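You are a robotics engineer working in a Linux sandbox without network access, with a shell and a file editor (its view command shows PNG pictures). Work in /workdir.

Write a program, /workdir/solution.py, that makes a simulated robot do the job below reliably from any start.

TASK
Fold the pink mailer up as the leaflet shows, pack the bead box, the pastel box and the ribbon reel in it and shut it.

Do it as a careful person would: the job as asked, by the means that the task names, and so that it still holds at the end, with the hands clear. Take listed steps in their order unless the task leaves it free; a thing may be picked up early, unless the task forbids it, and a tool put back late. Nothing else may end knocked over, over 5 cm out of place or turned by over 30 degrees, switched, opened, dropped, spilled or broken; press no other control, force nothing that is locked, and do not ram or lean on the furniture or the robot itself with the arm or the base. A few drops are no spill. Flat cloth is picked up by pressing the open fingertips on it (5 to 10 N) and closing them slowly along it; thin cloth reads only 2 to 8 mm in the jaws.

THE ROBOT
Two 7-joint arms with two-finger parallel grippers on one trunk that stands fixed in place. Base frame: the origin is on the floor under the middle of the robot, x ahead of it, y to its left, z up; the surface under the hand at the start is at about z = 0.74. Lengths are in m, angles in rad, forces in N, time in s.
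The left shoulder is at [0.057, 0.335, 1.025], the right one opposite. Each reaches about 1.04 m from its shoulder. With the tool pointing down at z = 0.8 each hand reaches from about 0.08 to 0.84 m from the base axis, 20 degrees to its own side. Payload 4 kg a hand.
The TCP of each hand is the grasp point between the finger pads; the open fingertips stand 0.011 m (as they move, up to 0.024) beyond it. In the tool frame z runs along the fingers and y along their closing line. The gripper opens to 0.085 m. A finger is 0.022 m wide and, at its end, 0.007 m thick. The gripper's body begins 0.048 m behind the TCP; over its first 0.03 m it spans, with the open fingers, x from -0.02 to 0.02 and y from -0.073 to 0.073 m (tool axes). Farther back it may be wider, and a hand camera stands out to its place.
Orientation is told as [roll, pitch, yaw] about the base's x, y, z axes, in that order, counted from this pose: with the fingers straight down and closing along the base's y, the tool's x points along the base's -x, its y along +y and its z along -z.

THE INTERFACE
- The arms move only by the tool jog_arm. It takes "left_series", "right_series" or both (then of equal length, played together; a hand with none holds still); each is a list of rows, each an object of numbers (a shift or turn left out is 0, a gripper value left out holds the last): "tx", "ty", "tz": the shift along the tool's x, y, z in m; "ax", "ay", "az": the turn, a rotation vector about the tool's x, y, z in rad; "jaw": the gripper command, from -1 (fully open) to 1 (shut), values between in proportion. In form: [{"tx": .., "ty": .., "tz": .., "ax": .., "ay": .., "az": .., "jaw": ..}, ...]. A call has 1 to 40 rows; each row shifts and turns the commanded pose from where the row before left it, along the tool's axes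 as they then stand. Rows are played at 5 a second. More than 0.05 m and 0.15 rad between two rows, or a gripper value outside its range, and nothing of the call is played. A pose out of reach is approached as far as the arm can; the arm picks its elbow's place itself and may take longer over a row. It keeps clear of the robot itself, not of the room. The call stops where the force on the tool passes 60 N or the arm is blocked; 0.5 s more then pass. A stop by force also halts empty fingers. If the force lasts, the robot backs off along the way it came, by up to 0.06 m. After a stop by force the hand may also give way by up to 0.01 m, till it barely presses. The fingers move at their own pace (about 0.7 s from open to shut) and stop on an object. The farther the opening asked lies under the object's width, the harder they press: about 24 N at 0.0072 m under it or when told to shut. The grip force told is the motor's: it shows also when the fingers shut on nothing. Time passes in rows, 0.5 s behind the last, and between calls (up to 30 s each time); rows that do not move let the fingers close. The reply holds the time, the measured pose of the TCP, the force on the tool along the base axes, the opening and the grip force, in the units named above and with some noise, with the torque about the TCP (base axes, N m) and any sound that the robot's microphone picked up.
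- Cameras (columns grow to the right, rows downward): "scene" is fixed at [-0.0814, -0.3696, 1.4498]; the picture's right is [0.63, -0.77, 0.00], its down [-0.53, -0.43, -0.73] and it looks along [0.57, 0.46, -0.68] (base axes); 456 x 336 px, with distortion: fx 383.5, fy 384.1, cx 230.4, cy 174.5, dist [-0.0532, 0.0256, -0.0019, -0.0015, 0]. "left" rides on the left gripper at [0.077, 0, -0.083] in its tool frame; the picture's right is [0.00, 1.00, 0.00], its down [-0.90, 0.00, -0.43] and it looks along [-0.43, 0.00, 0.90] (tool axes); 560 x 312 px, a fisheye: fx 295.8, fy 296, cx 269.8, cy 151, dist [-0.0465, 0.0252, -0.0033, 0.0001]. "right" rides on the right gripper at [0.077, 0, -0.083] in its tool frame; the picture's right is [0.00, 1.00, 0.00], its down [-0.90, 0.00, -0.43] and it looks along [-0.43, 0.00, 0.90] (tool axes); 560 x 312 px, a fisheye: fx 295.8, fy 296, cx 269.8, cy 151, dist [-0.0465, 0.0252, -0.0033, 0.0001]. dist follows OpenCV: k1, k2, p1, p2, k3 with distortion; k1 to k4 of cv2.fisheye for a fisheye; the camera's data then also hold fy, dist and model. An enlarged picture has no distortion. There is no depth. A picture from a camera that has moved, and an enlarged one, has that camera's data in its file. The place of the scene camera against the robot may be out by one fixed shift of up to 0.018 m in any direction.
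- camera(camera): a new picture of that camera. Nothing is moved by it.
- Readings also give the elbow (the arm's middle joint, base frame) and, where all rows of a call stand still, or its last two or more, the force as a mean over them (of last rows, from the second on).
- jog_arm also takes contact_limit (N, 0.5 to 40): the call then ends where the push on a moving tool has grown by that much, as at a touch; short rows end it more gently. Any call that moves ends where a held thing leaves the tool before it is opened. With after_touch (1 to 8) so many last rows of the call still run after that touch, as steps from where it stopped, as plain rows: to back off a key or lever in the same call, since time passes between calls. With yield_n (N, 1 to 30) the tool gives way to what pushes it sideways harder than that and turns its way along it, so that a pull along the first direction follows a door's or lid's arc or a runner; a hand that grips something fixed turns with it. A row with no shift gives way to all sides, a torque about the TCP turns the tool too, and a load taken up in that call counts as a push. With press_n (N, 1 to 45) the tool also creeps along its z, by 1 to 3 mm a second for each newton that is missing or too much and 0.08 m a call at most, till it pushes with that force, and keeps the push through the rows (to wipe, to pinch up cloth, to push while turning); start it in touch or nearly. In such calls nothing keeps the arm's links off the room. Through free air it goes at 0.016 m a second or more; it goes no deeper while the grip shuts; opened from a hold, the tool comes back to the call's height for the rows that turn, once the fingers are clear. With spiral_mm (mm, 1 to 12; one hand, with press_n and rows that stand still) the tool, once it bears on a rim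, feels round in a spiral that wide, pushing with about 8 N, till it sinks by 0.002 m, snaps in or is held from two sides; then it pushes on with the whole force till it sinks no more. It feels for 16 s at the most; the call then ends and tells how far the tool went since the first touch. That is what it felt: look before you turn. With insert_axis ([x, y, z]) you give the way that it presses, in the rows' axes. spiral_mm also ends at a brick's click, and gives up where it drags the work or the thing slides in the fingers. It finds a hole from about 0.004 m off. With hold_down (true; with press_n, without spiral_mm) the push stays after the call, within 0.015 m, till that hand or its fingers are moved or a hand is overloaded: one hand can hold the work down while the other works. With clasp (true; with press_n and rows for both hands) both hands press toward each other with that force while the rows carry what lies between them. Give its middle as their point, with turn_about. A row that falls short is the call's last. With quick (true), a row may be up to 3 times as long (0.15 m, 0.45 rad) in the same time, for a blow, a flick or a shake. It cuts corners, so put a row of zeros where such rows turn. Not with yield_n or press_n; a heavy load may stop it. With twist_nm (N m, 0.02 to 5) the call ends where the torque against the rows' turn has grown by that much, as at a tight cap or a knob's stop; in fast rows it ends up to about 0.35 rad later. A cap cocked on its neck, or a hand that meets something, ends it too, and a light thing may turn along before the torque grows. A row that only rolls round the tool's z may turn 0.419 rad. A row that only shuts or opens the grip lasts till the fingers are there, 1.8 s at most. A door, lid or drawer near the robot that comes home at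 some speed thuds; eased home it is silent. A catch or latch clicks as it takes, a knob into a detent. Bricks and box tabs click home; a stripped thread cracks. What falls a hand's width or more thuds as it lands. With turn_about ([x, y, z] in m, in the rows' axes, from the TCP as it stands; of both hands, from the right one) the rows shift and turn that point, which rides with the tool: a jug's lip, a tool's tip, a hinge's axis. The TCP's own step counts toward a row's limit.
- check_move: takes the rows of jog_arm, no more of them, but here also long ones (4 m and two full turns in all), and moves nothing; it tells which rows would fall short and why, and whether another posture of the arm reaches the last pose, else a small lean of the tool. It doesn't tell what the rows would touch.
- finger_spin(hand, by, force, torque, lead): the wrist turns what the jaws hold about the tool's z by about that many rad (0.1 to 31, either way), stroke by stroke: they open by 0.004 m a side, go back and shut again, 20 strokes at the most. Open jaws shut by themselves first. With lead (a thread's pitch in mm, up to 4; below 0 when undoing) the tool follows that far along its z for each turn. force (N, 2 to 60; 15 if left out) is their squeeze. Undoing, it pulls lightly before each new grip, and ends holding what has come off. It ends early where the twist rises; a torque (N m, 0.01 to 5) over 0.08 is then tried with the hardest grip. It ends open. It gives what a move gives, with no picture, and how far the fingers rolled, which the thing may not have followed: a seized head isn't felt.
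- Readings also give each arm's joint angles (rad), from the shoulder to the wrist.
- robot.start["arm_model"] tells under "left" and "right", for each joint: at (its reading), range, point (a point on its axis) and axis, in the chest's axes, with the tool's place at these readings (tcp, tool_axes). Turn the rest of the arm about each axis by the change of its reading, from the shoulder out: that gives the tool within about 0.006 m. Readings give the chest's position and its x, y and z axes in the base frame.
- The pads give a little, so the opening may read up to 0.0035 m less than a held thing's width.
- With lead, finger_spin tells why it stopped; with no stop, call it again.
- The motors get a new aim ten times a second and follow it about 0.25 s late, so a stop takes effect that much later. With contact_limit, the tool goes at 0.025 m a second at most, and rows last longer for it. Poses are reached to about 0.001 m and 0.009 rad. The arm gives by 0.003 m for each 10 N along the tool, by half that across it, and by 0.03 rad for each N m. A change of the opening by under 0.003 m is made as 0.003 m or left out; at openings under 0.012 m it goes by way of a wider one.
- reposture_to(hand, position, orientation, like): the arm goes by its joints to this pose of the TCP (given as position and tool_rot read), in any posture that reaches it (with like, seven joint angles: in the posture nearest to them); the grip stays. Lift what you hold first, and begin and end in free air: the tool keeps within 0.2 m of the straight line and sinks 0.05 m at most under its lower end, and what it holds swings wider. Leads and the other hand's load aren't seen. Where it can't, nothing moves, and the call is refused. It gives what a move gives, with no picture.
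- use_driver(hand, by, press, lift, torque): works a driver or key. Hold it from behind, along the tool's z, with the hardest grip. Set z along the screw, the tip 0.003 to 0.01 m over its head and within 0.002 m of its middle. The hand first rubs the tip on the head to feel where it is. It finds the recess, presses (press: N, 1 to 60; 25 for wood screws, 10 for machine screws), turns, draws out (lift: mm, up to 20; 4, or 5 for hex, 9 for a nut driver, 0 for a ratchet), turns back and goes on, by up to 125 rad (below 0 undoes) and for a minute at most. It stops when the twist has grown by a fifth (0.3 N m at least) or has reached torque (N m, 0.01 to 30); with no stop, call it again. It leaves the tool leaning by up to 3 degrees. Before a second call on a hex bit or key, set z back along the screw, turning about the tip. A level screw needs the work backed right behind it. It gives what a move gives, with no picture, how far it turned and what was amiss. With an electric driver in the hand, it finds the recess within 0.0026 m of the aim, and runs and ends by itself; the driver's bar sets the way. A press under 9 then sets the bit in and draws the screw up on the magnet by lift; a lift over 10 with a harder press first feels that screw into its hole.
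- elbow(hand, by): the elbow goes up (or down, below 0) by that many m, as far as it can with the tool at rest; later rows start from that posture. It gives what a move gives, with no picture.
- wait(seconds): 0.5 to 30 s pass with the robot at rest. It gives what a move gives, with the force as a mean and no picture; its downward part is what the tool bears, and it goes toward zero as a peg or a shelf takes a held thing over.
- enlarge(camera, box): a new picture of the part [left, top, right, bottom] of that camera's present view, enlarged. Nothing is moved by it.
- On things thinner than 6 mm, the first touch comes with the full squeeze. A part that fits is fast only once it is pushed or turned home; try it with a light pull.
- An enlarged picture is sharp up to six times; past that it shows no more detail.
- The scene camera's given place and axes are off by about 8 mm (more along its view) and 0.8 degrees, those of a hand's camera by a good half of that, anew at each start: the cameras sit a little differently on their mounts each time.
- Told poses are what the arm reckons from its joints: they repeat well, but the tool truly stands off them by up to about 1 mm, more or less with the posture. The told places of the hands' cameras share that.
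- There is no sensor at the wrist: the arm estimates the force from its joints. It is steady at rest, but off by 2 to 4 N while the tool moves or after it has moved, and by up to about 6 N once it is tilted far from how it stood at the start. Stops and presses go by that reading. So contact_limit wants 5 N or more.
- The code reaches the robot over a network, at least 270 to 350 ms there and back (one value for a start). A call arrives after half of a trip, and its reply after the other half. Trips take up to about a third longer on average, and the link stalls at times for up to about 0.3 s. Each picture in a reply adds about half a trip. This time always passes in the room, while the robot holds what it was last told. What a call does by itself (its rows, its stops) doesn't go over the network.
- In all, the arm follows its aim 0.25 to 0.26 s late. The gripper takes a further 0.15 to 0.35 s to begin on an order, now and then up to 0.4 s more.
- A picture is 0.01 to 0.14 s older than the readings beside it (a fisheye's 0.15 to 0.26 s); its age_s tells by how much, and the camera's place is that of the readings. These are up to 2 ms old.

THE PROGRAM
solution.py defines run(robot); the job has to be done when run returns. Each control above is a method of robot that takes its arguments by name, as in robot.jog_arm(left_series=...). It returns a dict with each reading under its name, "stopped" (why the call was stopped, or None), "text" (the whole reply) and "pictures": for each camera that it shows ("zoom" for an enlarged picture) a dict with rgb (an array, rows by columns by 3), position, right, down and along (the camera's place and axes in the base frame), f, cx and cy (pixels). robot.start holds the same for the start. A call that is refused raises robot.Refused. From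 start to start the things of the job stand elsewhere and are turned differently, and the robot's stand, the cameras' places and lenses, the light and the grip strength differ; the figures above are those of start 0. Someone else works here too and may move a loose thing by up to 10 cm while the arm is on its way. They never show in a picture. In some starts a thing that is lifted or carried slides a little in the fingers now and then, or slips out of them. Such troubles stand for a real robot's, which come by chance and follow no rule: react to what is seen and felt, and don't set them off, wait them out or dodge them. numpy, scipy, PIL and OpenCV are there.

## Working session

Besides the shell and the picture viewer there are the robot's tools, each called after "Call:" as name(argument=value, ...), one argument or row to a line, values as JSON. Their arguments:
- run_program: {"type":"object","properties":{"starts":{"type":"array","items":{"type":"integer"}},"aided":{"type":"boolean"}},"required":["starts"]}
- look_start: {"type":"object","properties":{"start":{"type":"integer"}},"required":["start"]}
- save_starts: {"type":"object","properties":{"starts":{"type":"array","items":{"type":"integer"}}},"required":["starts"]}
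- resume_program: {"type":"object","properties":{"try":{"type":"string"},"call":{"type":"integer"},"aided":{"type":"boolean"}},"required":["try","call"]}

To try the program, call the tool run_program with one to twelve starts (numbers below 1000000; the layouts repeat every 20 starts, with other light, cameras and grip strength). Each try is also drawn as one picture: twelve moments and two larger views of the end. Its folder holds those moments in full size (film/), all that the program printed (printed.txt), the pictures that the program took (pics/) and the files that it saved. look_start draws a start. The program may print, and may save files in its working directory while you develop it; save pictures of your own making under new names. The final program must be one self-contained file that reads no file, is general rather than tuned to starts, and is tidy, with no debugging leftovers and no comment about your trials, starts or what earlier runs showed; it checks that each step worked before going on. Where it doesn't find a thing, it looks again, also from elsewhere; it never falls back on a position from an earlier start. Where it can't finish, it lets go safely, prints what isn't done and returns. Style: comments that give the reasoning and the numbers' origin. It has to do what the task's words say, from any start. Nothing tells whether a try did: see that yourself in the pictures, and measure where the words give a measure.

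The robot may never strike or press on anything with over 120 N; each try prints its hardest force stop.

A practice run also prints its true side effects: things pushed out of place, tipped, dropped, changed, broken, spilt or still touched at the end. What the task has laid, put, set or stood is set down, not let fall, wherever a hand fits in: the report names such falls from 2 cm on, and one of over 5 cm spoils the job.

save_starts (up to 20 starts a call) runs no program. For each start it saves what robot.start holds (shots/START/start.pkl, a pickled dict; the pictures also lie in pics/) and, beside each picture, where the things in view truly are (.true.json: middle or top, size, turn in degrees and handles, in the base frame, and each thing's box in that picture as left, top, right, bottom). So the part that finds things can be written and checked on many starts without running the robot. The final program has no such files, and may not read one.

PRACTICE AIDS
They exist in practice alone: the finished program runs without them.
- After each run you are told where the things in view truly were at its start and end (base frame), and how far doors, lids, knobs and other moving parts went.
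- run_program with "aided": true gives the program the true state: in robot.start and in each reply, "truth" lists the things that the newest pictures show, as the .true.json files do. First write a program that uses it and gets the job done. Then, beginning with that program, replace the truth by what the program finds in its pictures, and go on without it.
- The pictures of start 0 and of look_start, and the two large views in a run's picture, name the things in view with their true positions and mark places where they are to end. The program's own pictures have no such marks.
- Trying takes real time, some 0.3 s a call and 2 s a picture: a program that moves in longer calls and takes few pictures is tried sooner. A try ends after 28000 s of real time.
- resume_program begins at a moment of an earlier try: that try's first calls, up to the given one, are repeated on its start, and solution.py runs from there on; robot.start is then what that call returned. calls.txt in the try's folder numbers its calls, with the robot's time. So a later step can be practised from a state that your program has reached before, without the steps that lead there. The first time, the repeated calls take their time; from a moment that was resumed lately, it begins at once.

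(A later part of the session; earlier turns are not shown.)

View /workdir/runs/057_start466/film.png

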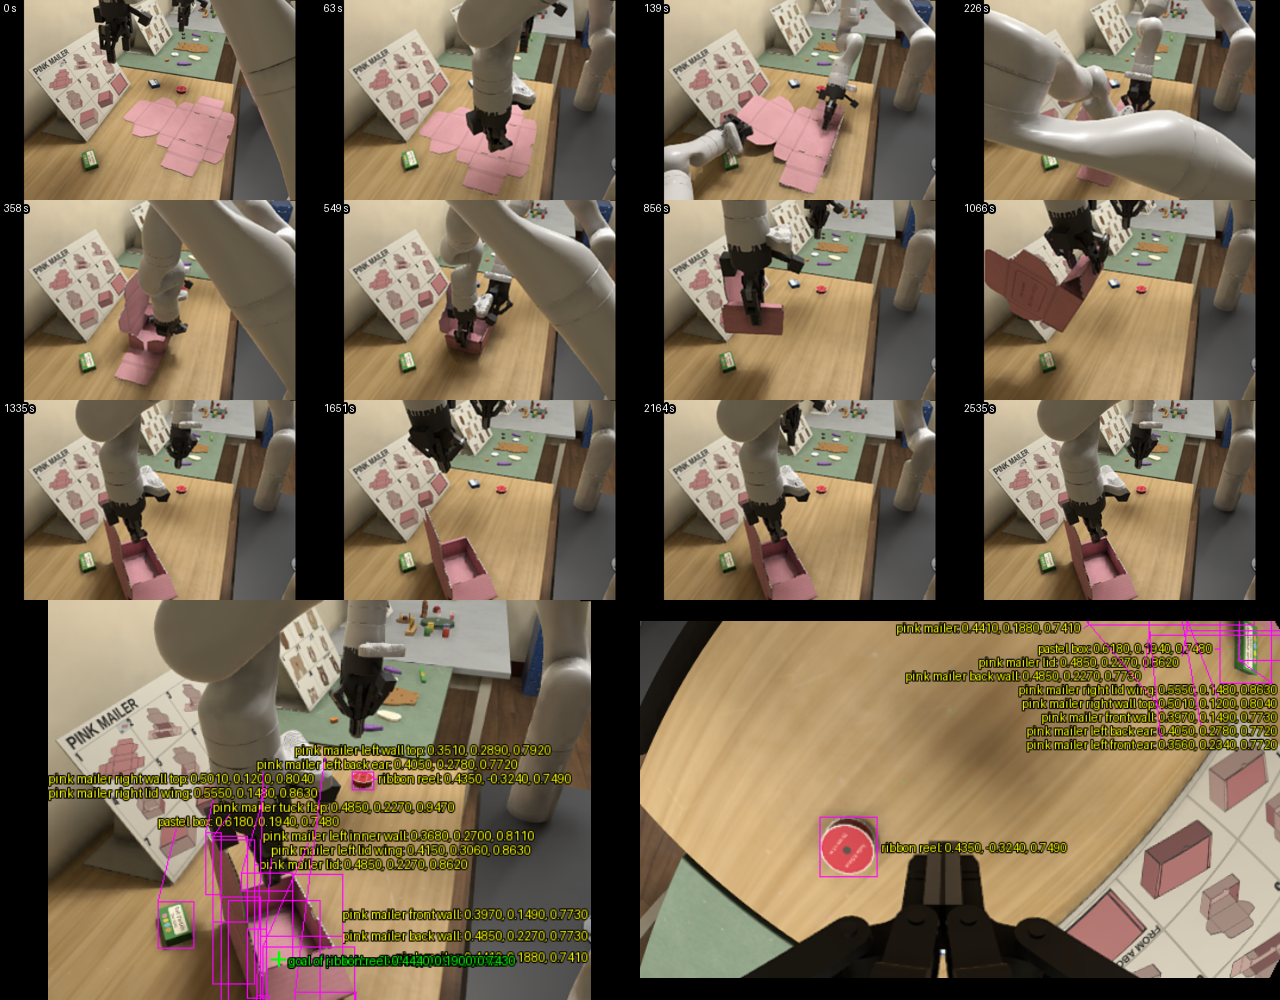

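```bash
cd /workdir; cat src/c_fold.py
```

```text
# ---------------------------------------------------------------------------------------------
# The moves
#
# Poses are in the mailer's frame and written for its left side: "own" is the hand of the side
# being worked on, "other" the opposite one. Places follow from the panels' geometry. Leans are
# such that the gripper's body, 146 mm wide from 60 mm behind the fingertips, clears the table,
# the standing card and the second hand. Under load a hand gives by about 0.45 mm a newton.
# ---------------------------------------------------------------------------------------------

# Out of the way beside the mailer.
REST = pose(-30, 215, 170, 45, (0, 10))
# With the whole mailer in the camera's view, and room for the second hand to work in it.
WATCH = pose(-10, -150, 260, 0, (0, -20))
# Above and before the front wall, from where it is reached without passing the lid.
BEFORE = pose(-90, -25, 250)
# Holding the front wall beside its thumb notch: leaning away from the hand at work, or so
# upright that the gripper's body stays between the lid's bent wings.
PINCH = pose(-WALL_X, -30, 42, -90, (0, -25))
SLIM_PINCH = pose(-WALL_X, -25, 42, -90, (0, -8))
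# Once the lid leans farther than this, its tuck flap hangs in the way of that pinch.
LID_OVER_HANDLE = 17
# Over the top of the far side wall, from outside the lid's sweep.
STEADY = with_point((0, -7, 0), (-33, -88, RIM + 8), 0, (0, -38))


def cage_corner(yaw):
    """Signs of the blank's inside corner that lies farthest to the left at this turn.

    A fingertip in the corner between an ear and a side flap stands at (71, 151).
    """
    return max(((sx, sy) for sx in (1, -1) for sy in (1, -1)), key=lambda c: (yawed(yaw) @ (71 * c[0], 151 * c[1], 0))[1])


def over_front_wall(p):
    """The way out from astride the front wall: over the rim, and then forward from under the tuck flap."""
    return [shifted(p, z=40), shifted(p, x=-20, z=44), shifted(p, x=-45, z=90)]


def lid_face(name, along, opening, tuck=0, y=0):
    """A point on the outside of lid or tuck flap, measured from the crease between them."""
    return outer_face(name, TUCK_X + along, y, {"back": 90, "lid": 90 - opening, "tuck": tuck})


class Folding:
    """The hands' work on the mailer. Each move notes in box.folds what it expects to have done."""

    def __init__(self, robot):
        self.arms = Arms(robot)
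        self.box = None
        self.side = 1
        self.clicks = {h: 0 for h in HANDS}
        self.pressed = False

    def hand(self, role):
        own = "left" if self.side == 1 else "right"
        return own if role == "own" else OTHER[own]

    def bent(self, least, *names):
        return all(self.box.folds[name] > least for name in names)

    def ways(self, roles):
        return {self.hand(r): [self.box.base(p, self.side) for p in way] for r, way in roles.items()}

    def aim(self, role):
        return self.box.local(self.arms.aim[self.hand(role)], self.side)

    def at(self, role):
        return self.box.local(self.arms.at[self.hand(role)], self.side)

    def go(self, step=40, **roles):
        """A move that ends in free air."""
        self.arms.travel(self.ways(roles), step)

    def work(self, step=20, **roles):
        """A move that ends against the card."""
        stopped = self.arms.play(self.ways(roles), step)
        if stopped:
            raise Trouble("a move was stopped: " + stopped)

    def touch(self, role, depth=25):
        """Lowers a hand till it touches; returns its height there."""
        if not self.arms.feel(self.hand(role), self.box.base(shifted(self.aim(role), z=-depth), self.side)):
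            raise Trouble("nothing was felt under the hand")
        return self.at(role)[2]

    def hold(self, role, newtons):
        """Holds down what is under a hand's fingertips."""
        self.touch(role)
        self.arms.press(self.hand(role), newtons)

    def let_go(self, role, rise=30):
        self.go(**{role: [shifted(self.aim(role), z=rise)]})

    def slide_blank(self, stops):
        """Slides the flat blank through a list of (x, y, yaw).

        The card's friction is the same on the pads as on the table, so pressing on it would not
        drag it. Instead a fingertip stands on the table in each of two opposite inside corners,
        where the side flap's edge (x = 60) meets the ear's end (y = 144), 0.6 mm off the card.
        """
        box = self.box
        middle = (box.yaw + stops[-1][2]) / 2
        sx, sy = cage_corner(middle)
        grips = {}
        for role, s in (("own", 1), ("other", -1)):
            quarter = round((30 * s - middle) / 90)
            half = (7, 11) if quarter % 2 else (11, 7)  # of the fingertips, along the mailer's x and y
            grips[role] = lambda out, z, s=s, q=quarter, h=half: pose(
                s * sx * (60 + h[0] + out), s * sy * (144 + h[1] + out), z, 90 * q)
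        self.go(**{r: [g(12, 120), g(12, 24)] for r, g in grips.items()})
        height = {r: self.touch(r, 36) - 0.5 for r in grips}
        if max(height.values()) > 1.5:
            raise Trouble("a finger came down on something")
        self.work(step=3, **{r: [g(12, height[r]), g(0.6, height[r])] for r, g in grips.items()})
        way = [Mailer(*stop, box.table) for stop in stops]
        self.arms.play({self.hand(r): [m.base(g(0.6, height[r])) for m in way] for r, g in grips.items()}, step=5)
        box.x, box.y, box.yaw = stops[-1]
        self.go(**{r: [g(4, height[r] + 1), g(4, 30), g(4, 150)] for r, g in grips.items()})

    def front_wall(self):
        """Raises the front wall of the flat blank.

        No finger gets under flat card. So the other hand holds the floor down, and a fingertip
        pushes against the wall's free edge and takes it up by friction: the fresh crease wants
        15 N for that, or about 8 mm of bite. From 40 degrees the wall springs back to some 12,
        and a second, equal stroke meets no edge but goes under the wall like a wedge.
        """
        y, width = 30, LID_X - WALL_X

        def edge(x, z, tilt=0):
            return with_point((-11, 0, 0), (x, y, z), 0, (-tilt, 0))

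        def lift(bite, step):
            reach = width - bite
            return [edge(-WALL_X - reach * cos(a), table + reach * sin(a), 0.3 * a) for a in range(0, 41, step)]

        def push(a):
            point, normal = outer_face("front", -WALL_X - 45, y, {"front": a})
            return touching(point, normal, 0, ramp(a, (50, 110, 170), ((-12, 5), (-14, 15), (-18, 15))))

        def braced():
            """The push against the wall's edge."""
            return (idle - self.arms.force[self.hand("own")]) @ yawed(self.box.yaw)[:, 0]

        holder = pose(42, y, CARD + 14, -130, (25.3, -21.2))
        above = pose(60, -100, 150, -90)
        self.go(own=[edge(-LID_X - 20, 150), edge(-LID_X - 7, 40), edge(-LID_X - 7, 9)],
                other=[above, shifted(holder, z=60), holder])
        idle = self.arms.force[self.hand("own")]
        self.hold("other", 28)
        held, place = self.at("other"), copy.copy(self.box)
        table = self.touch("own")
        if table > 2 or held[2] < table + 2:
            raise Trouble("the blank is not where it was seen")
        creased = self.bent(8, "front")
        for attempt in range(5):
            bite = 8
            self.work(step=4, own=[edge(-LID_X + bite, table - 0.5)])
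            if not creased:
                bite += np.clip(0.8 * (15 + attempt - braced()), -2, 5)
                self.work(step=4, own=[edge(-LID_X + bite, table - 0.5)])
                self.note("bite %.1f braced %.1f" % (bite, braced()))
                # A finger that meets no edge has gone under a wall that an earlier stroke has creased.
                creased = attempt > 0 and braced() < 6
            self.work(step=8, own=lift(bite, 8 if creased else 4))
            self.note("lift braced %.1f" % braced())
            if creased and braced() < 9:
                break
            # A finger that is still braced at the end of the stroke has not slipped off the edge.
            creased = creased or braced() > 7
            # The blank gives way with the hand that holds it.
            self.box.x, self.box.y, _ = place.point((self.at("other") - held)[:3])
            self.go(own=[edge(-LID_X - 12, 35, 6), edge(-LID_X - 12, 12), edge(-LID_X - 7, table + 0.3)])
        else:
            raise Trouble("the front wall's edge slips off the finger")
        # Past 141 degrees the ears would jam on the side flaps. The set grows with a time constant of 4 s.
        self.work(own=[push(a) for a in (55, 75, 95, 115, 130, 141)])
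        self.arms.wait(9)
        self.go(own=[push(a) for a in (120, 100, 80, 65)] + [shifted(push(65), x=-5, z=90)])
        self.go(other=[shifted(self.aim("other"), z=60), above])
        self.box.folds["front"] = 81

    def pinch_front(self, grip=None, **also):
        """The other hand takes the front wall and sets it upright; returns its pose. It is the mailer's handle."""
        if grip is None:
            grip = SLIM_PINCH if self.bent(20, self.hand("other") + " wing") else PINCH
        near = shifted(grip, x=-RIM / 2 * cos(self.box.folds["front"]))
        opened = shifted(near, gap=40)
        self.go(other=[BEFORE] + over_front_wall(opened)[::-1], **also)
        self.go(other=[opened])
        self.work(other=[near] * 3 + [grip])
        # The card reads 2 to 3 mm between the pads.
        self.arms.holding[self.hand("other")] = 1.2
        self.arms.check_grips()
        return grip

    def carry(self, x, y):
        """Slides the mailer to another place by its front wall."""
        grip = self.pinch_front()
        self.box.x, self.box.y, self.box.yaw = x, y, 0
        self.work(other=[grip])
        self.unpinch()

    def unpinch(self):
        self.arms.holding.pop(self.hand("other"), None)
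        opened = shifted(self.aim("other"), x=-4, gap=40)
        way = over_front_wall(opened)
        self.go(other=[shifted(opened, x=4)] * 3 + [opened, way[0]] + way)

    def back_wall(self):
        """Raises back wall, lid and tuck flap as one plate.

        The blank is lifted by its front wall and rolled, a level finger goes under the tuck flap,
        and the blank is put down on it. With that long lever the crease at the floor yields
        first, and the lid's stays flat, so the lid ends upright and clear of the side walls.
        """
        def behind(a):
            point, normal = outer_face("tuck", 252, 57, {"back": a})
            lean = ramp(a, (15, 50, 90, 150), ((0, 70), (10, 68), (18, 58), (5, 35)))
            return touching(point, normal, 25, lean)

        def on(r, y, a, lean):
            return touching(*outer_face("back", WALL_X + r, y, {"back": a}), 25, lean)

        def down(a):
            return on(40 / cos(180 - a), 0, a, (12, 8))

        aside = pose(30, 200, 180, 25, (0, 30))
        # A plate that stands open already is met 12 degrees under where it was seen.
        start = self.box.folds["back"] - 12
        if start < 10:
            under = pose(248, 57, 48, 25, (0, 70))
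            grip = pose(*PINCH[:4])
            rolled = shifted(swung(grip, vec(0, 0, 0), (1, 0, 0), 25), y=-15, z=125)
            self.pinch_front(grip, own=[aside])
            self.go(own=[shifted(under, y=110, z=80), shifted(under, y=100)])
            self.work(other=[shifted(grip, z=30), rolled])
            self.note("lifted")
            self.work(own=[under])
            self.work(other=[shifted(grip, z=60), shifted(grip, z=1)])
            self.note("lowered")
            self.unpinch()
        else:
            self.go(own=[aside, shifted(behind(start), y=130), behind(start)], other=[BEFORE])
        holder = pose(-15, -45, 32, 0, (-5, -35))
        self.go(other=[shifted(holder, z=70), holder])
        self.work(step=6, other=[shifted(holder, z=-18)])
        self.hold("other", 20)
        self.work(own=[behind(a) for a in range(25, 101, 15) if a > start], step=30)
        self.note("100")
        self.go(own=[behind(a) for a in range(85, 39, -15)])
        # The plate is to come down over the floor; now that it is softer, holding a side flap will do.
        holder = pose(-5, -145, CARD + 16, 0, (0, -35))
        self.let_go("other")
        self.go(other=[holder])
        self.hold("other", 20)
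        self.work(own=[behind(a) for a in range(55, 131, 15)] + [on(170, 35, 130, (14, 20)), down(132)], step=30)
        # To rest at 90 degrees the wall has to reach 152, which bends its ears back on the side flaps.
        # That is pushed on the wall itself, or the lid would bend. Pad and card give by 1.5 degrees,
        # and the arm's give is measured and made up for.
        deepest = down(153.5)
        self.work(own=[deepest], step=4)
        for _ in range(3):
            short = self.at("own")[2] - deepest[2]
            self.work(own=[shifted(self.aim("own"), z=-np.clip(short, -3, 4))], step=3)
            self.arms.wait(1.5)
        self.note(f"short {short:.1f}")
        self.go(own=[down(132), on(60, 10, 126, (12, 10)), on(170, 35, 124, (14, 20))] + [behind(a) for a in (120, 105, 90, 80)]
                + [shifted(behind(80), y=130), pose(90, 230, 150, 25, (10, 35))])
        self.let_go("other", 110)
        self.box.folds.update({"back": 89, "left back ear": -18, "right back ear": -18})

    def ears(self):
        """Pushes the two ears of one side in to 165 degrees, from where they come back to 80."""
        def push(wall, a):
            name = "left %s ear" % wall
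            x = (WALL_X + 16) * (1 if wall == "back" else -1)
            point, normal = outer_face(name, x, EAR_Y + 42, {wall: 90, name: a})
            leans = {"back": ((25, 44), (0, 48), (-15, 35), (-20, 15)), "front": ((-8, 0), (-8, 15), (0, 30), (8, 25))}
            return touching(point, normal, 0, ramp(a, (0, 45, 90, 160), leans[wall]))

        self.pinch_front()
        for wall in ("back", "front"):
            # The finger starts well behind the ear, the more so as the back one has been bent outward.
            first = push(wall, -18 if wall == "front" else -48)
            if wall == "back":
                self.go(own=[shifted(first, x=-20, y=90, z=70), shifted(first, y=45, z=8), first])
            else:
                self.go(own=[pose(-20, 140, 90, 0, (0, 15)), shifted(first, z=70), first])
            self.work(own=[push(wall, a) for a in range(-15, 166, 20)], step=12)
            self.go(own=[push(wall, a) for a in (140, 120, 100, 75)] + [shifted(push(wall, 75), y=35, z=40)])
            self.box.folds["%s %s ear" % (self.hand("own"), wall)] = 80
        self.note("ears")
        self.unpinch()

    def raise_back_wall(self):
        """Nudges the back wall upright by a wing; the friction in its crease keeps it there.

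        It sags by some 8 degrees when its ears are bent, and under 86 the corner of its ear
        stands higher than the side wall's top can be folded.
        """
        def behind(a):
            return touching(*outer_face("left wing", LID_X + 60, 112, {"back": a}), 10, (18, 62))

        self.go(own=[pose(-10, 190, 120, 10, (10, 55)), shifted(behind(68), y=60), behind(68)])
        self.work(own=[behind(85), behind(94)], step=6)
        self.go(own=[behind(88), behind(82), shifted(behind(82), y=70)], step=8)
        self.note("upright")

    def side_wall(self):
        """Raises a side flap, rolls it over the ears and locks its two tabs in the floor's slots."""
        x = -8

        def face(outer, over, reach=40):
            """A point on the inner wall, when top and inner wall together are turned by over."""
            folds = {"left outer": outer, "left top": min(over, 90), "left inner": max(over - 90, 0)}
            return outer_face("left inner", x, INNER_Y + reach, folds)

        def astride(over, lean, slack, reach=40):
            """One finger on the inner wall, the other slack mm behind the outer wall."""
            point = face(90, over, reach)[0]
            gap = (OUTER_Y + 2 + slack - point[1]) / cos(lean)
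            return with_point((0, -gap / 2, 0), point, 0, (0, lean), gap)

        def astride_shut(z, gap):
            return pose(x, 90, z, gap=gap)

        def push_home():
            self.arms.feel(own, self.box.base(shifted(over_inner, z=-22), self.side), 15)
            self.note("pressed")
            self.let_go("own", 60)

        # The 14 mm thick fingertips push 2 mm inside of the inner wall, or the outer one would bear them.
        over_inner = pose(x, OUTER_Y - (INNER_Y - TOP_Y) - 2, RIM + 11)
        grip = swung(PINCH, vec(-WALL_X, 0, 0), (0, -1, 0), 3)
        own = self.hand("own")
        self.pinch_front()
        if self.box.folds["back"] != 90:
            self.raise_back_wall()
        self.arms.heard = ""
        if not self.bent(25, own + " inner"):
            # The mailer is tipped by its front wall, and put down with the flap on a finger.
            under = pose(x, 192, 27, 15, (0, 56))
            self.go(own=[shifted(under, y=55, z=60), shifted(under, y=55)])
            self.work(other=[swung(grip, vec(0, -OUTER_Y, 0), (1, 0, 0), 15)])
            self.work(own=[under])
            self.work(other=[grip])
            self.note("under")
            # Set down as it was taken up, the mailer pushes back with a few newtons only.
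            if self.arms.force[self.hand("other")][2] > 12:
                raise Trouble("the front wall has turned in the fingers")
            self.work(own=[touching(*face(a, 0), 15 - a / 6, (0, ramp(a, (30, 60, 90), (56, 52, 40)))) for a in range(30, 91, 10)], step=15)
            self.work(own=[touching(*face(90, a), 0, (0, 40 - a / 4)) for a in (10, 20, 30, 40)], step=8)
            self.work(own=[astride(55, 26, 8)] * 3 + [astride(a, 22, s) for a, s in ((65, 10), (75, 9), (85, 6), (95, 2))], step=6)
        else:
            # A flap that has sprung open again is curled, and is scooped up with open jaws.
            def behind_wall(y, z, lean, gap):
                return with_point((0, gap / 2, 0), (x, y, z), 0, (0, lean), gap)

            self.go(own=[behind_wall(170, 90, 50, 80), behind_wall(160, 34, 50, 80)])
            self.work(other=[grip], own=[behind_wall(125, 38, 45, 75), behind_wall(105, 42, 32, 65), astride(95, 22, 2)], step=8)
        self.note("95")
        # The jaws close step by step. The tabs would strike the floor short of their slots, so
        # over the last 30 degrees the fingers rise and drag the inner wall up with them.
        for a in range(105, 176, 10):
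            reach = ramp(a, (95, 145, 175), (40, 48, 32))
            self.work(own=[astride(a, ramp(a, (95, 165), (20, 2)), 0.5, reach)] * 2, step=3)
        self.work(own=[astride_shut(z, 0) for z in (33, 34, 35, 36, 37)], step=3)
        self.note("shut gap %.1f" % self.at("own")[6])
        # Two walls with the ears between them are three layers of card.
        if self.at("own")[6] < 2.4 * CARD:
            raise Trouble("the two walls are not both between the fingers")
        # Shut, they drag the tabs down into the slots; a push from above on the inner wall drives them home.
        self.work(own=[astride_shut(28, 0)], step=2)
        self.work(own=[astride_shut(19, 0)], step=2)
        self.work(own=[astride_shut(18, 13)] * 3 + [astride_shut(12, 13)], step=2)
        self.go(own=[astride_shut(12, 30)] * 3 + [astride_shut(80, 30)] + [over_inner] * 3)
        self.note("eased")
        push_home()
        # Each tab clicks as it locks.
        self.clicks[own] += self.arms.heard.count("click")
        self.box.folds.update({own + " " + part: 90 for part in ("outer", "top", "inner")})
        locked = self.clicks[own] >= 2
        if locked:
            self.box.folds.update({"front": 90, "back": 90, own + " front ear": 90, own + " back ear": 90})
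        self.unpinch()
        # Only the lock pulls the back wall quite upright, and till then its ear may prop the top up.
        if locked:
            self.go(own=[over_inner])
            push_home()

    def take(self, good, grip):
        """Grips a good and lifts it just over the others. The pose is in the base frame."""
        hand, width = self.hand("own"), grip[6]
        wide = min(width + 24, 85)
        opened = withdrawn(grip, tip_length(width) - tip_length(wide), wide)
        self.arms.travel({hand: [shifted(opened, z=45)] * 2 + [shifted(opened, z=22)]})
        if self.arms.feel(hand, opened, 8):
            raise Trouble("a finger came down on something")
        # The grip is at its hardest from 7.2 mm under the width; the pads give by up to 3.5 mm.
        self.arms.play({hand: [shifted(grip, gap=width - 9)] * 3})
        self.note("gripped %.1f" % self.arms.at[hand][6])
        if abs(self.arms.at[hand][6] - width) > 4.5:
            raise Trouble("the %s is not square between the fingers" % good.name)
        self.arms.holding[hand] = width - 6
        good.place = None
        self.arms.travel({hand: [shifted(grip, z=32 - good.raised, gap=width - 9)]})

    def set_down(self, down, play):
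        """Lowers a held good till it touches, and opens by play mm a side. The pose is in the base frame."""
        hand = self.hand("own")
        if not self.arms.feel(hand, shifted(down, z=-7)):
            raise Trouble("nothing was felt under what was to be set down")
        self.note("set down %.1f" % (self.arms.at[hand][2] - down[2]))
        del self.arms.holding[hand]
        loose = shifted(self.arms.at[hand], z=1.5, gap=down[6] + 9 + 2 * play)
        self.arms.travel({hand: [loose] * 3 + [withdrawn(loose, 28)]})

    def round_the_lid(self, hand, p):
        """The way from a pose (base frame) to beside the box, clear of its walls and of the lid's wings.

        The wings reach out to y = 135, and a leaning hand with its camera needs 145 mm to turn round.
        """
        side = SIDE[hand]
        out = 280 - (p[1] - self.box.y) * side
        return [shifted(p, y=max(out, 0) * side), shifted(p, x=self.box.x - 20 - p[0], y=out * side)]

    def in_berth(self, good):
        """The pose in which a held good stands on the floor, in the frame of the side being worked on."""
        level = good.grip(good.berth, CARD, 0, good.lean, good.width - 9)
        down = swung(level, vec(*good.berth, CARD), (1, 0, 0), good.tilt)
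        return mirrored(shifted(down, z=good.width / 2 * abs(sin(good.tilt))), self.side)

    def way_in(self, good):
        """The way of a held good to just over its berth: low over the table, and high only across the wall."""
        down, hand = self.in_berth(good), self.hand("own")

        def carried(x, y, z):
            return pose(x, y, z, 0, (good.lean, 0), down[6])

        way = [self.box.local(p, self.side) for p in self.round_the_lid(hand, self.arms.aim[hand])]
        return way + [carried(*way[-1][:2], 42), carried(-15, 170, 42), carried(-15, 150, 95), carried(-15, 70, 95),
                      shifted(down, x=-8, z=80), shifted(down, x=-2, z=42)]

    def put_in(self, good):
        """Sets a good down in its berth, and leaves the mailer away from the lid."""
        self.set_down(self.box.base(self.in_berth(good), self.side), 4)
        good.packed = True
        self.go(own=[shifted(self.aim("own"), x=-15, z=75), pose(-40, 60, 170)])

    def tuck(self):
        """Takes the tuck flap from the side and turns it about its crease, which spares the lid's own.

        It is left at 55 degrees: still stiff enough to press on the front wall and hold the lid shut.
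        """
        crease = vec(WALL_X, 0, CARD / 2 + TUCK_X - WALL_X)

        def rolled(a):
            return swung(pose(WALL_X, 55, crease[2] + 25, 270, (0, 82)), crease, (0, -1, 0), a)

        wide = shifted(rolled(0), x=8, gap=70)
        self.go(own=[pose(20, 220, 220, 270, (0, 45), 70), shifted(wide, y=90), wide])
        self.work(own=[shifted(wide, gap=0)] * 4 + [rolled(0)])
        self.note("tuck gripped %.1f" % self.at("own")[6])
        self.work(own=[rolled(a) for a in range(10, 111, 10)])
        self.work(own=[rolled(a) for a in range(100, 54, -15)])
        opened = shifted(rolled(55), gap=40)
        self.go(own=[opened] * 3 + [shifted(opened, y=130)])
        self.box.folds["tuck"] = 55

    def wing(self):
        """Bends a wing of the upright lid as far as it goes.

        It has to rest at 88 degrees or more, or it will land on the side wall's top.
        """
        def push(a):
            point, normal = outer_face("left wing", LID_X + 40, WING_Y + 35, {"back": 90, "left wing": a})
            return touching(point, normal, 10, ramp(a, (0, 45, 90, 165), ((18, 62), (0, 62), (-15, 60), (-24, 56))))

        first = push(-35)
        self.go(own=[pose(30, 230, 170, 10, (0, 55)), shifted(first, y=50, z=10), first])
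        self.work(own=[push(a) for a in range(-15, 166, 20)] + [push(177)], step=12)
        self.arms.wait(6)
        self.note("wing in")
        self.go(own=[push(a) for a in (145, 125, 105, 80)] + [shifted(push(80), y=60, z=20)])
        self.box.folds[self.hand("own") + " wing"] = 92

    def lower_lid(self):
        """Pushes the lid down till it is 36 degrees open; tells whether the wings went in between the walls."""
        def push(opening):
            return touching(*lid_face("lid", -25, opening, y=-40), 10, ramp(opening, (35, 90), ((15, 35), (30, 48))))

        self.go(other=[BEFORE, shifted(STEADY, x=-20, y=-50, z=60), shifted(STEADY, y=-10, z=15), STEADY],
                own=[pose(70, 200, 200, 10, (20, 40)), shifted(push(102), x=15, y=170), shifted(push(102), x=15), push(102)])
        self.hold("other", 16)
        way = self.ways({"own": [push(a) for a in range(90, 35, -9)]})
        # A fresh lid that is stopped on the way has a wing on a wall's top.
        caught = self.arms.play(way, step=12, contact_limit=14) and not self.bent(LID_OVER_HANDLE, "lid")
        self.note("lid 36 caught %s" % bool(caught))
        if caught:
            self.go(own=[push(102), shifted(push(102), x=15, y=170), pose(30, 230, 200, 10, (10, 40))])
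            self.let_go("other", 60)
            self.box.folds["lid"] = 12
            return False
        self.go(own=[push(50), push(62), push(72), shifted(push(72), x=10, y=40, z=55)])
        return True

    def tuck_in(self):
        """Shuts the lid with its tuck flap inside the front wall.

        The open jaws come down over the crease between the two like a V-block: the rear finger
        lowers the lid while the front one bends the flap. The flap's edge reaches the rim when
        the lid is 27 degrees open, and passes inside it only if bent to 104 degrees by then.
        """
        gap = 62

        def vee(opening, tuck):
            front = lid_face("tuck", 28, opening, tuck)[0]
            along = optimize.brentq(lambda s: np.linalg.norm(lid_face("lid", -s, opening)[0] - front) - gap, 0, 110)
            rear = lid_face("lid", -along, opening)[0]
            return pose(*(front + rear) / 2, 90, (np.degrees(np.arctan2(front[2] - rear[2], rear[0] - front[0])), 0), gap)

        def last(opening):
            """Wide open, so that the rear finger alone presses and the front one passes outside the wall."""
            return with_point((0, -42.5, 0), lid_face("lid", -gap - 2, opening)[0], 90, (6, 0), 85)

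        self.go(own=[pose(0, 45, 195, 90, (22, 0), gap)])
        # The front finger would push the mailer away, so the other hand goes behind the back wall.
        backstop = touching(vec(WALL_X + CARD / 2 + 0.5, -2, 48), vec(1, 0, 0), 0, (26, -58))
        beside = [shifted(backstop, x=-10, y=-145, z=35), shifted(backstop, x=12, y=-115, z=10), shifted(backstop, x=8)]
        self.go(other=[shifted(STEADY, z=3), withdrawn(STEADY, 70)] + beside + [backstop])
        self.work(own=[vee(a, t) for a, t in ((54, 64), (46, 80), (40, 98), (35, 115))], step=10)
        self.note("vee 35")
        self.work(own=[vee(a, 115) for a in (29, 23, 18)], step=5)
        self.note("vee 18")
        self.work(own=[last(9)] * 3, step=5)
        self.note("last 9")
        self.work(own=[last(a) for a in (4, 0, -3)], step=5)
        self.note("down")
        self.arms.wait(4)
        self.let_go("own", 70)
        self.go(other=beside[::-1] + [shifted(beside[0], y=-30, z=60)])
        self.box.folds.update({"lid": 87, "tuck": 90, "left wing": 90, "right wing": 90})

    def press_lid(self):
        """Presses on the lid near its front, where it goes down to the rim only if the flap is inside."""
        self.go(other=[pose(-36, 0, RIM + 60), pose(-36, 0, RIM + 25)])
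        self.arms.feel(self.hand("other"), self.box.base(pose(-36, 0, RIM - 3.5), self.side), 15)
        self.arms.wait(2)
        self.note("lid pressed %.1f" % self.at("other")[2])
        home = self.at("other")[2] < RIM + 2
        self.let_go("other", 60)
        if not home:
            raise Trouble("the lid does not go down")
        self.pressed = True
```

```bash
cd /workdir; cat src/d_job.py
```

```text
# ---------------------------------------------------------------------------------------------
# Making room
# ---------------------------------------------------------------------------------------------

def slide_stops(box, x, y):
    """The blank's way to (x, y) and yaw 0, in legs of a quarter turn at most.

    It is moved before it is turned, as only the goal is known to leave room for the lid to swing.
    Crosswise it stays 40 mm farther from the table's edge, to keep the near finger on the table.
    """
    start = vec(box.x, box.y, box.yaw)
    if abs(box.yaw) > 95:
        legs = [[start, vec(x + 40, y, box.yaw), vec(x + 40, y, np.sign(box.yaw) * 90)]]
        legs.append([legs[0][-1], vec(x, y, 0)])
    else:
        legs = [[start, vec(x + ramp(abs(box.yaw), (30, 90), (0, 40)), y, box.yaw), vec(x, y, 0)]]
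    return [[a + (b - a) * t for a, b in zip(leg, leg[1:]) for t in np.linspace(0, 1, 11)[1:]] for leg in legs]


def taken_up(chart, box, flat, upright):
    """For each square of the map, how far it is from all that the card or a low hand will yet sweep.

    The blank is to lie at flat while its two long walls are raised, and then to stand at upright.
    """
    swept = np.zeros(chart.points.shape[:2], np.uint8)

    def mark(points):
        cv2.fillPoly(swept, [np.round(chart.cells(points)[:, ::-1]).astype(np.int32)], 1)

    def mark_band(near, far, half):
        mark(vec((near, -half), (far, -half), (far, half), (near, half)) + (0, upright[1]))

    if box.folds["back"] < 60:
        for stop in [(box.x, box.y, box.yaw)] + sum(slide_stops(box, *flat), []):
            blank = Mailer(*stop, 0)
            for *_, outline in PANELS.values():
                mark(blank.point(at_height(np.array(outline, float), 0)))
            mark(blank.point([(-100, -180, 0), (100, -180, 0), (100, 180, 0), (-100, 180, 0)]))
        mark_band(flat[0] - 150, flat[0], 165)
    # The side flaps, the ears with the hands that bend them, and the finger that goes under a flap.
    mark_band(min(box.x, upright[0]) - 62, max(box.x, upright[0]) + 62, 230)
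    mark_band(min(box.x, upright[0]) - 90, upright[0] + 135, 165)
    mark_band(upright[0] - 40, upright[0] + 25, 275)
    return ndimage.distance_transform_edt(swept == 0) * chart.CELL


# ---------------------------------------------------------------------------------------------
# The job
# ---------------------------------------------------------------------------------------------

class Job(Folding):
    """Looks, decides on the next move, and checks it."""

    def __init__(self, robot):
        super().__init__(robot)
        self.troubles = (Trouble, robot.Refused)
        self.cameras = {h: Camera() for h in HANDS}
        # The floor is 114 x 170 mm inside. The two smaller goods go along the back wall, with the
        # wrist leaning away from the lid and tilted away from the nearer side wall, since the
        # gripper's links are 114 mm wide at the rim. The pastel box lies along the front wall.
        self.goods = [Good("bead box", "blue", 56, 42, (24, 42), lean=-18, tilt=17),
                      Good("pastel box", "green", 40, 70, (-28, -10)),
                      Good("ribbon reel", "red", 50, 50, (27, -29), lean=-18, tilt=-8, round_=True)]
        self.bench = self.chart = self.flat = self.upright = None
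        # The hand that has last looked at the mailer, as long as nothing has been done since.
        self.looker = None
        # The sides whose wing has to be bent again before the lid comes down.
        self.slack = None

    def view(self, hand):
        return View(self.arms.picture(hand), self.cameras[hand])

    def overview(self, height):
        """Both hands look down from three sides, which also tells a camera's shift from a thing's."""
        pictures = []
        for p in (pose(400, 130, height, 0, (22, 0)), pose(470, 160, height, 90, (0, 18)), pose(540, 130, height, 180, (-10, 0))):
            self.arms.travel({h: [mirrored(p, SIDE[h])] for h in HANDS})
            pictures += [(h, self.arms.picture(h)) for h in HANDS]
        self.arms.travel({h: [mirrored(pose(450, 250, 1020, 20), SIDE[h])] for h in HANDS})
        return pictures

    def views_around(self, height=1080):
        self.retire(*HANDS)
        return [View(p, self.cameras[h]) for h, p in self.overview(height)]

    def survey(self):
        """Finds the blank, the table and the goods. The blank's outline also calibrates the cameras."""
        for h in HANDS:
            self.arms.straighten(h, mirrored(pose(450, 250, 1000, 30), SIDE[h]))
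        for height in (1080, 1040, 1100):
            pictures = self.overview(height)
            for h, camera in self.cameras.items():
                camera.balance([p for hand, p in pictures if hand == h])
            views = [View(p, self.cameras[h]) for h, p in pictures]
            share, *guess = TableMap(views, 740).find_blank()

            def shape_of(values):
                self.cameras["left"].mount[:], self.cameras["right"].mount[:] = values[4:10], values[10:]
                return mailer_shape(Mailer(*values[:4]))

            # The table is at about 740, and a hand's camera may be off by 4 mm and 0.4 degrees.
            values, fitting = fit_outline(views, "pink", shape_of, np.r_[guess, 740, np.zeros(12)],
                                          [30, 30, 10, 1] + [4, 4, 4, 0.4, 0.4, 0.4] * 2)
            shape_of(values)
            self.note("survey share %.2f fitting %d table %.1f" % (share, fitting, values[3]))
            # A blank in plain view is pink nearly all over, and gives over a thousand points that fit.
            if share > 0.4 and fitting > 400:
                break
        else:
            raise Trouble("the flat mailer was not found")
        self.box = Mailer(values[0], values[1], wrap(values[2]), values[3])
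        self.chart = TableMap(views, self.box.table)
        self.bench = self.chart.find_bench()
        self.find_goods(views)

    def find_goods(self, views):
        """Updates the goods on the table, and returns those that were seen."""
        shape = mailer_shape(self.box)
        chart = TableMap([v.without(shape) for v in views], self.box.table)
        allowed = (self.bench.inside(chart.points) > -10) & (self.bench.from_leaflet(chart.points) > 0)
        return [good for good in self.goods if find_good(good, chart, allowed)]

    def lying(self):
        return [good for good in self.goods if good.place is not None and not good.packed]

    def station(self, hand, p):
        """A pose beside the mailer that doesn't turn with it."""
        return Mailer(self.box.x, self.box.y, 0, self.box.table).base(p, SIDE[hand])

    def look(self, doubts=(), both_ways=False):
        """The other hand looks down on the mailer; updates it and the goods.

        A true fit leaves 3 % of the silhouette amiss at worst. A mailer that has moved is looked at
        again from over its new place, and one that is not recognised, from all around.
        """
        hand, own = self.hand("other"), self.hand("own")
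        above = pose(10 if self.box.folds["back"] > 60 else -45, 25, 330)
        for _ in range(3):
            views = []
            for p in [pose(-40, 25, 330, 180)] * both_ways + [above]:
                aside = self.arms.aim[own] if self.arms.holding else self.station(own, REST)
                self.arms.travel({hand: [self.station(hand, p)], own: [aside]})
                views.append(self.view(hand))
            seen, misfit = track_mailer(views, self.box, self.bench, doubts)
            self.note("look %s misfit %.3f" % (vec(seen.x, seen.y, seen.yaw), misfit), seen=seen)
            if misfit < 0.1 and np.hypot(seen.x - self.box.x, seen.y - self.box.y) < 30:
                break
            if misfit > 0.1 and not self.arms.holding:
                seen, misfit = track_mailer(self.views_around(), self.box, self.bench, doubts)
                self.note("far look %s misfit %.3f" % (vec(seen.x, seen.y, seen.yaw), misfit), seen=seen)
            if misfit < 0.15:
                self.box = seen
        else:
            raise Trouble("the mailer is not as it was left")
        self.box, self.looker = seen, hand
        on_table = self.find_goods(views[-1:])
        if min(self.clicks.values()) >= 2:
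            for good in self.goods:
                inside = lies_inside(good, views[-1], seen)
                if good.packed:
                    # One that was felt to stand in there may be hidden by another, but must not show outside.
                    good.packed = inside or good not in on_table
                else:
                    # One that has no place on the table any more may have slipped from the fingers into it.
                    good.packed = inside and good.place is None

    def retire(self, *hands):
        """Takes hands up and to their own sides."""
        ways = {}
        for h in hands:
            p = self.arms.aim[h].copy()
            p[2], p[6] = max(p[2], self.box.table + 130), 0
            behind = p[0] > self.box.x + 70 and p[2] < self.box.table + 250
            ways[h] = [p] + (self.round_the_lid(h, p) if behind else []) + [self.station(h, REST)]
        self.arms.travel(ways)

    def unflip(self, hand):
        """Sets a flipped wrist right, so high and far aside that the hand's swing passes over the upright lid."""
        here, aloft = self.arms.aim[hand].copy(), self.station(hand, pose(0, 300, 350, 30))
        self.arms.travel({hand: [aloft]})
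        self.arms.straighten(hand, aloft)
        self.note("unflipped %s" % self.arms.joints[hand])
        self.arms.travel({hand: [here]})

    def back_off(self):
        """Sets down what is held, opens, and draws the hands out along their fingers."""
        arms = self.arms
        held, arms.holding = arms.holding, {}
        for hand in sorted((self.hand("own"), self.hand("other")), key=lambda h: h in held):
            if hand in held:
                arms.feel(hand, shifted(arms.aim[hand], z=self.box.table - arms.aim[hand][2]))
            p = arms.at[hand]
            if p[2] < self.box.table + 240:
                gap = min(p[6] + 16, 85) if p[6] > 1.5 else 0
                out = withdrawn(p, 70, gap)
                arms.play({hand: [shifted(p, z=1, gap=gap)] * 3 + [out, shifted(out, z=40)]}, step=15)
        self.retire(*HANDS)

    # Handling the goods

    def room(self, poses, good):
        """The least distance between a hand that works on a good and all else. Standing card may be 4 degrees off."""
        balls, radii = (np.concatenate(part) for part in zip(*[hand_balls(p) for p in poses]))
        height = balls[:, 2] - self.box.table
        card = [r.mean(axis=0) + (r - r.mean(axis=0)) * k for r in mailer_shape(self.box)[1::2] for k in (0.3, 0.65, 1)]
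        shapes = [card] + [g.shape(*g.place, g.yaw, self.box.table) for g in self.lying() if g is not good]
        distances = [cKDTree(np.vstack(shape)).query(balls)[0] for shape in shapes]
        return np.min(np.array([distances[0] - height * sin(4), *distances[1:], self.bench.from_leaflet(balls, height)]) - radii)

    def strain(self, p, good):
        """How awkward a grip is: turned from the wrist's easy yaw, at the end of its reach, or near other things.

        The unit is one degree of yaw; 1 mm too little reach counts 10 and 1 mm too little room 60.
        """
        # The last joint's range, with some left over for leaning.
        if not -30 <= p[3] * self.side <= 290:
            return np.inf
        span = wrist_span(p, self.side)
        room = self.room([shifted(p, z=z, gap=min(p[6] + 24, 85)) for z in (0, 45)], good)
        return abs(p[3] * self.side - 25) + np.hypot(*p[4:6]) + 10 * max(285 - span, span - 690, 0) + 60 * max(4 - room, 0)

    def best_grip(self, good, for_packing):
        return min(good.grips(self.box.table, for_packing), key=lambda p: self.strain(p, good))

    def hover(self, good, yaw, height):
        """A pose from which the camera sees a good beside the fingers, leaning as far as the reach needs."""
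        upright = pose(*(good.place + 25 * vec(cos(yaw), sin(yaw))), self.box.table + height, yaw)
        outward = upright[:3] - SHOULDER * (1, self.side, 1)
        across = vec(-outward[1], outward[0], 0) / np.hypot(*outward[:2])
        leaning = [swung(upright, vec(*good.place, self.box.table), across, a) for a in (0, -8, 8, -16, 16, -24, 24)]
        return next((p for p in leaning if 285 < wrist_span(p, self.side) < 690), upright)

    def spot(self, good, for_packing):
        """Brings the hand of its side over a good, and looks till it lies where it was expected."""
        for attempt in range(6):
            if good.place is None and good not in self.find_goods(self.views_around(1080 - 20 * attempt)):
                continue
            self.side = 1 if good.place[1] > self.box.y else -1
            hand, expected = self.hand("own"), good.place
            yaw = self.best_grip(good, for_packing)[3]
            high = self.hover(good, yaw, 130)
            way = self.round_the_lid(hand, high)[::-1] if high[0] > self.box.x - 20 else []
            self.retire(*HANDS)
            self.arms.travel({hand: way + [high, self.hover(good, yaw, 95)]})
            view = self.view(hand)
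            if good not in self.find_goods([view]):
                good.place = None
            elif np.linalg.norm(good.place - expected) < 25:
                find_height(good, view, self.box.table)
                self.note("%s at %s yaw %.0f raised %.0f" % (good.name, good.place, good.yaw, good.raised), good=good)
                return
        raise Trouble("the %s was not found" % good.name)

    def move_aside(self, good):
        """Puts a good on the nearest free place on its side where it is easily taken again."""
        self.spot(good, False)
        points, start, grip = self.chart.points, good.place, self.best_grip(good, False)
        # It stays on the table and in reach, and an open finger (28 mm) fits between it and all else.
        room = np.minimum.reduce(
            [taken_up(self.chart, self.box, self.flat, self.upright) - 12, self.bench.inside(points) - 8,
             self.bench.from_leaflet(points) - 45, points[..., 0] - 300, 690 - points[..., 0], (points[..., 1] - self.box.y) * self.side - 120]
            + [np.linalg.norm(points - g.place, axis=-1) - g.radius - 28 for g in self.lying() if g is not good]) - good.radius
        place = points.reshape(-1, 2)[(np.linalg.norm(points - start, axis=-1) - 50 * np.minimum(room, 0)).argmin()]
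        moved = shifted(grip, *(place - start), -good.raised, gap=grip[6] - 9)

        def turned_there(angle):
            return swung(moved, vec(*place, 0), (0, 0, 1), angle)

        def cost(angle):
            sweep = [shifted(turned_there(a), z=32) for a in np.linspace(0, angle, 8)]
            return self.strain(shifted(turned_there(angle), gap=grip[6]), good) + 60 * max(-self.room(sweep, good), 0)

        down = turned_there(min(range(-150, 151, 30), key=cost))
        self.take(good, grip)
        self.arms.travel({self.hand("own"): [shifted(moved, z=32), shifted(down, z=32), shifted(down, z=12)]})
        self.set_down(down, 8)
        good.place, good.yaw = place, good.yaw + down[3] - grip[3]
        self.arms.travel({self.hand("own"): [shifted(self.arms.aim[self.hand("own")], z=40)]})
        self.retire(self.hand("own"))

    def go_watched(self, way, tolerance):
        """The own hand goes in short legs, between which the other sees whether the mailer still stands there."""
        # The labels of what is packed look like wood.
        packed = [r for good in self.goods if good.packed
                  for r in good.shape(*self.box.point((*good.berth, 0))[:2], self.box.yaw, self.box.table + CARD)]
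        for start, end in zip([self.aim("own")] + way, way):
            legs = int(np.linalg.norm(end[:3] - start[:3]) / 60) + 1
            for leg in range(legs):
                self.go(own=[start + (end - start) * (leg + 1) / legs])
                share = vacated(self.view(self.hand("other")).without(packed), self.box, self.arms.at[self.hand("own")])
                self.note("vacated %.3f at %s" % (share, self.aim("own")[:3]))
                if share > tolerance:
                    return False
        return True

    def pack(self, good):
        self.spot(good, True)
        # More strain than any yaw alone can give: it is first put where it can be taken the right way.
        if self.strain(self.best_grip(good, True), good) > 450:
            self.move_aside(good)
            self.spot(good, True)
        self.take(good, self.best_grip(good, True))
        # A shift of 20 mm bares 1 to 9 % of the silhouette, by its direction. The tolerance grows, in case that was noise.
        for tolerance in (0.015, 0.03, 0.06, 0.12):
            self.go(other=[WATCH])
            if self.go_watched(self.way_in(good), tolerance):
                self.put_in(good)
                return
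            # The good waits outside, low over the table, while the mailer is found and brought back to its place.
            p = self.aim("own")
            p[2] = max(p[2], 95 if p[1] < 160 else 0)
            outside = shifted(p, y=max(300 - p[1], 0))
            self.go(own=[p, outside, shifted(outside, z=min(42 - p[2], 0))])
            self.look()
            if self.set_right():
                self.look()
        raise Trouble("the mailer does not stay in its place")

    # The order of work

    def in_the_way(self, flat, upright):
        free = taken_up(self.chart, self.box, flat, upright)
        return [good for good in self.lying() if self.chart.look_up(free, good.place[None])[0] < good.radius]

    def choose_place(self):
        """Chooses where to work, so that as few goods as can be are in the way.

        The flat blank needs table for a finger before it, and must not reach the leaflet. Later
        the mailer stands between x = 450, where hands that lean toward the robot can just reach
        it, and 470, where a level hand still gets under the far end of the lid.
        """
        x = min(self.bench.near + 165, self.bench.foot - END_X - 22)
        self.flat, self.upright = min(
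            ((vec(x, y), vec(np.clip(x, 450, 470), y)) for y in range(-60, 61, 10)),
            key=lambda places: len(self.in_the_way(*places)) + abs(places[0][1]) / 200 + 10 * (self.bench.inside(places[0] - (0, 180)) < 0))
        self.note("plan %s %s %s" % (self.flat, self.upright, [g.name for g in self.in_the_way(self.flat, self.upright)]))

    def set_right(self):
        """Deals with one thing that would hinder the next step; tells whether there was any."""
        box, locked = self.box, min(self.clicks.values()) >= 2
        place = self.upright if self.bent(60, "back") else np.minimum(self.flat, self.upright) if self.bent(65, "front") else self.flat
        # The moves on the finished box reach less far out, so it may stand farther off.
        astray = (np.abs(vec(box.x, box.y, box.yaw) - (*place, 0)) > ((28, 28, 5) if locked else (16, 16, 3))).any()
        in_the_way = [] if locked else self.in_the_way(self.flat, self.upright)
        if in_the_way:
            self.move_aside(in_the_way[0])
        elif astray and not self.bent(30, "front"):
            self.slide_blank(slide_stops(box, *place)[0])
        elif astray and self.bent(65, "front") and not self.bent(LID_OVER_HANDLE, "lid"):
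            self.carry(*place)
        else:
            return False
        return True

    def stage(self, what, side, move, done, doubts=(), both_ways=False):
        """Makes a move, up to seven times, till a look shows that it has worked.

        Doubts are the angles at which the move may have left its creases if it has failed.
        """
        tries, troubled = 0, False
        for _ in range(20):
            try:
                if troubled:
                    troubled = False
                    self.back_off()
                self.side = side
                if self.looker != self.hand("other"):
                    self.look(doubts if tries else (), both_ways and tries > 0)
                if done():
                    return
                if tries == 7:
                    break
                self.looker = None
                for hand in filter(self.arms.flipped, HANDS):
                    self.unflip(hand)
                if not self.set_right():
                    tries += 1
                    move()
            except self.troubles as trouble:
                print("Trouble with %s: %s." % (what, trouble))
                self.note("trouble: %s" % trouble)
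                self.looker, troubled = None, True
        raise Trouble("there is no getting on with " + what)

    def flaps(self):
        """Bends the tuck flap and the own side's wing, as far as they are not bent yet."""
        self.pinch_front()
        if not self.bent(35, "tuck"):
            self.tuck()
        if not self.bent(70, self.hand("own") + " wing"):
            self.wing()
        self.unpinch()

    def lid(self):
        """Takes the next step toward a shut lid. A wing that has sagged, or has caught, is bent again first."""
        if self.slack is None:
            # A good wing is seen at 96 degrees or more.
            self.slack = [h for h in HANDS if not self.bent(92, h + " wing")]
        if self.bent(76, "lid"):
            self.press_lid()
        elif self.slack and not self.bent(LID_OVER_HANDLE, "lid"):
            self.retire(*HANDS)
            self.side = SIDE[self.slack.pop()]
            self.pinch_front()
            self.wing()
            self.unpinch()
            self.retire(*HANDS)
        elif self.lower_lid():
            self.tuck_in()
        else:
            self.slack = list(HANDS)

    def steps(self):
        """The job in its order, as arguments of stage. Each check asks for what the next move needs."""
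        yield "the front wall", 1, self.front_wall, lambda: self.bent(72, "front"), [{"front": a} for a in (3, 25, 50, 81)]
        yield "the back wall", 1, self.back_wall, lambda: self.bent(78, "back"), [{"back": a} for a in (3, 30, 58, 88)]
        for h in HANDS:
            ears = h + " front ear", h + " back ear"
            yield ("the %s ears" % h, SIDE[h], self.ears, lambda: self.bent(55, *ears),
                   [dict(zip(ears, angles)) for angles in ((80, 5), (5, 80), (5, 5))], True)
        for h in HANDS[::-1]:
            parts = h + " outer", h + " top", h + " inner"
            yield ("the %s side wall" % h, SIDE[h], self.side_wall, lambda: self.clicks[h] >= 2 and self.bent(80, parts[0]),
                   [dict(zip(parts, angles)) for angles in ((3, 3, 3), (45, 15, 3), (50, 45, 55))])
        for count, good in enumerate(self.goods, 1):
            def missing():
                return [g for g in self.goods[:count] if not g.packed]

            # The hand that is to take the good does the looking.
            side = -1 if good.place is None or good.place[1] > self.box.y else 1
            yield "packing the " + good.name, side, lambda: self.pack(missing()[0]), lambda: not missing()
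        yield ("the tuck flap and left wing", 1, self.flaps, lambda: self.bent(35, "tuck") and self.bent(70, "left wing"),
               [{"tuck": 3}, {"left wing": 3}, {"left wing": 45}])
        yield "the right wing", -1, self.flaps, lambda: self.bent(70, "right wing"), [{"right wing": a} for a in (3, 45)]
        yield "the lid", -1, self.lid, lambda: self.pressed and self.bent(82, "lid"), [{"lid": a, "tuck": 60} for a in (3, 30, 54)]

    def do(self):
        """Does the job, or as much of it as can be done, and leaves the hands clear."""
        steps, what = self.steps(), "finding the mailer"
        try:
            self.survey()
            self.choose_place()
            for what, *how in steps:
                self.stage(what, *how)
        except self.troubles as trouble:
            print("Giving up: %s." % trouble)
            print("Not done: %s." % ", ".join([what] + [step[0] for step in steps]))
            self.note("giving up: %s" % trouble)
            with contextlib.suppress(*self.troubles):
                if self.box:
                    self.back_off()
        else:
            print("The mailer is folded, packed and shut.")
            with contextlib.suppress(*self.troubles):
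                self.retire(*HANDS)
```

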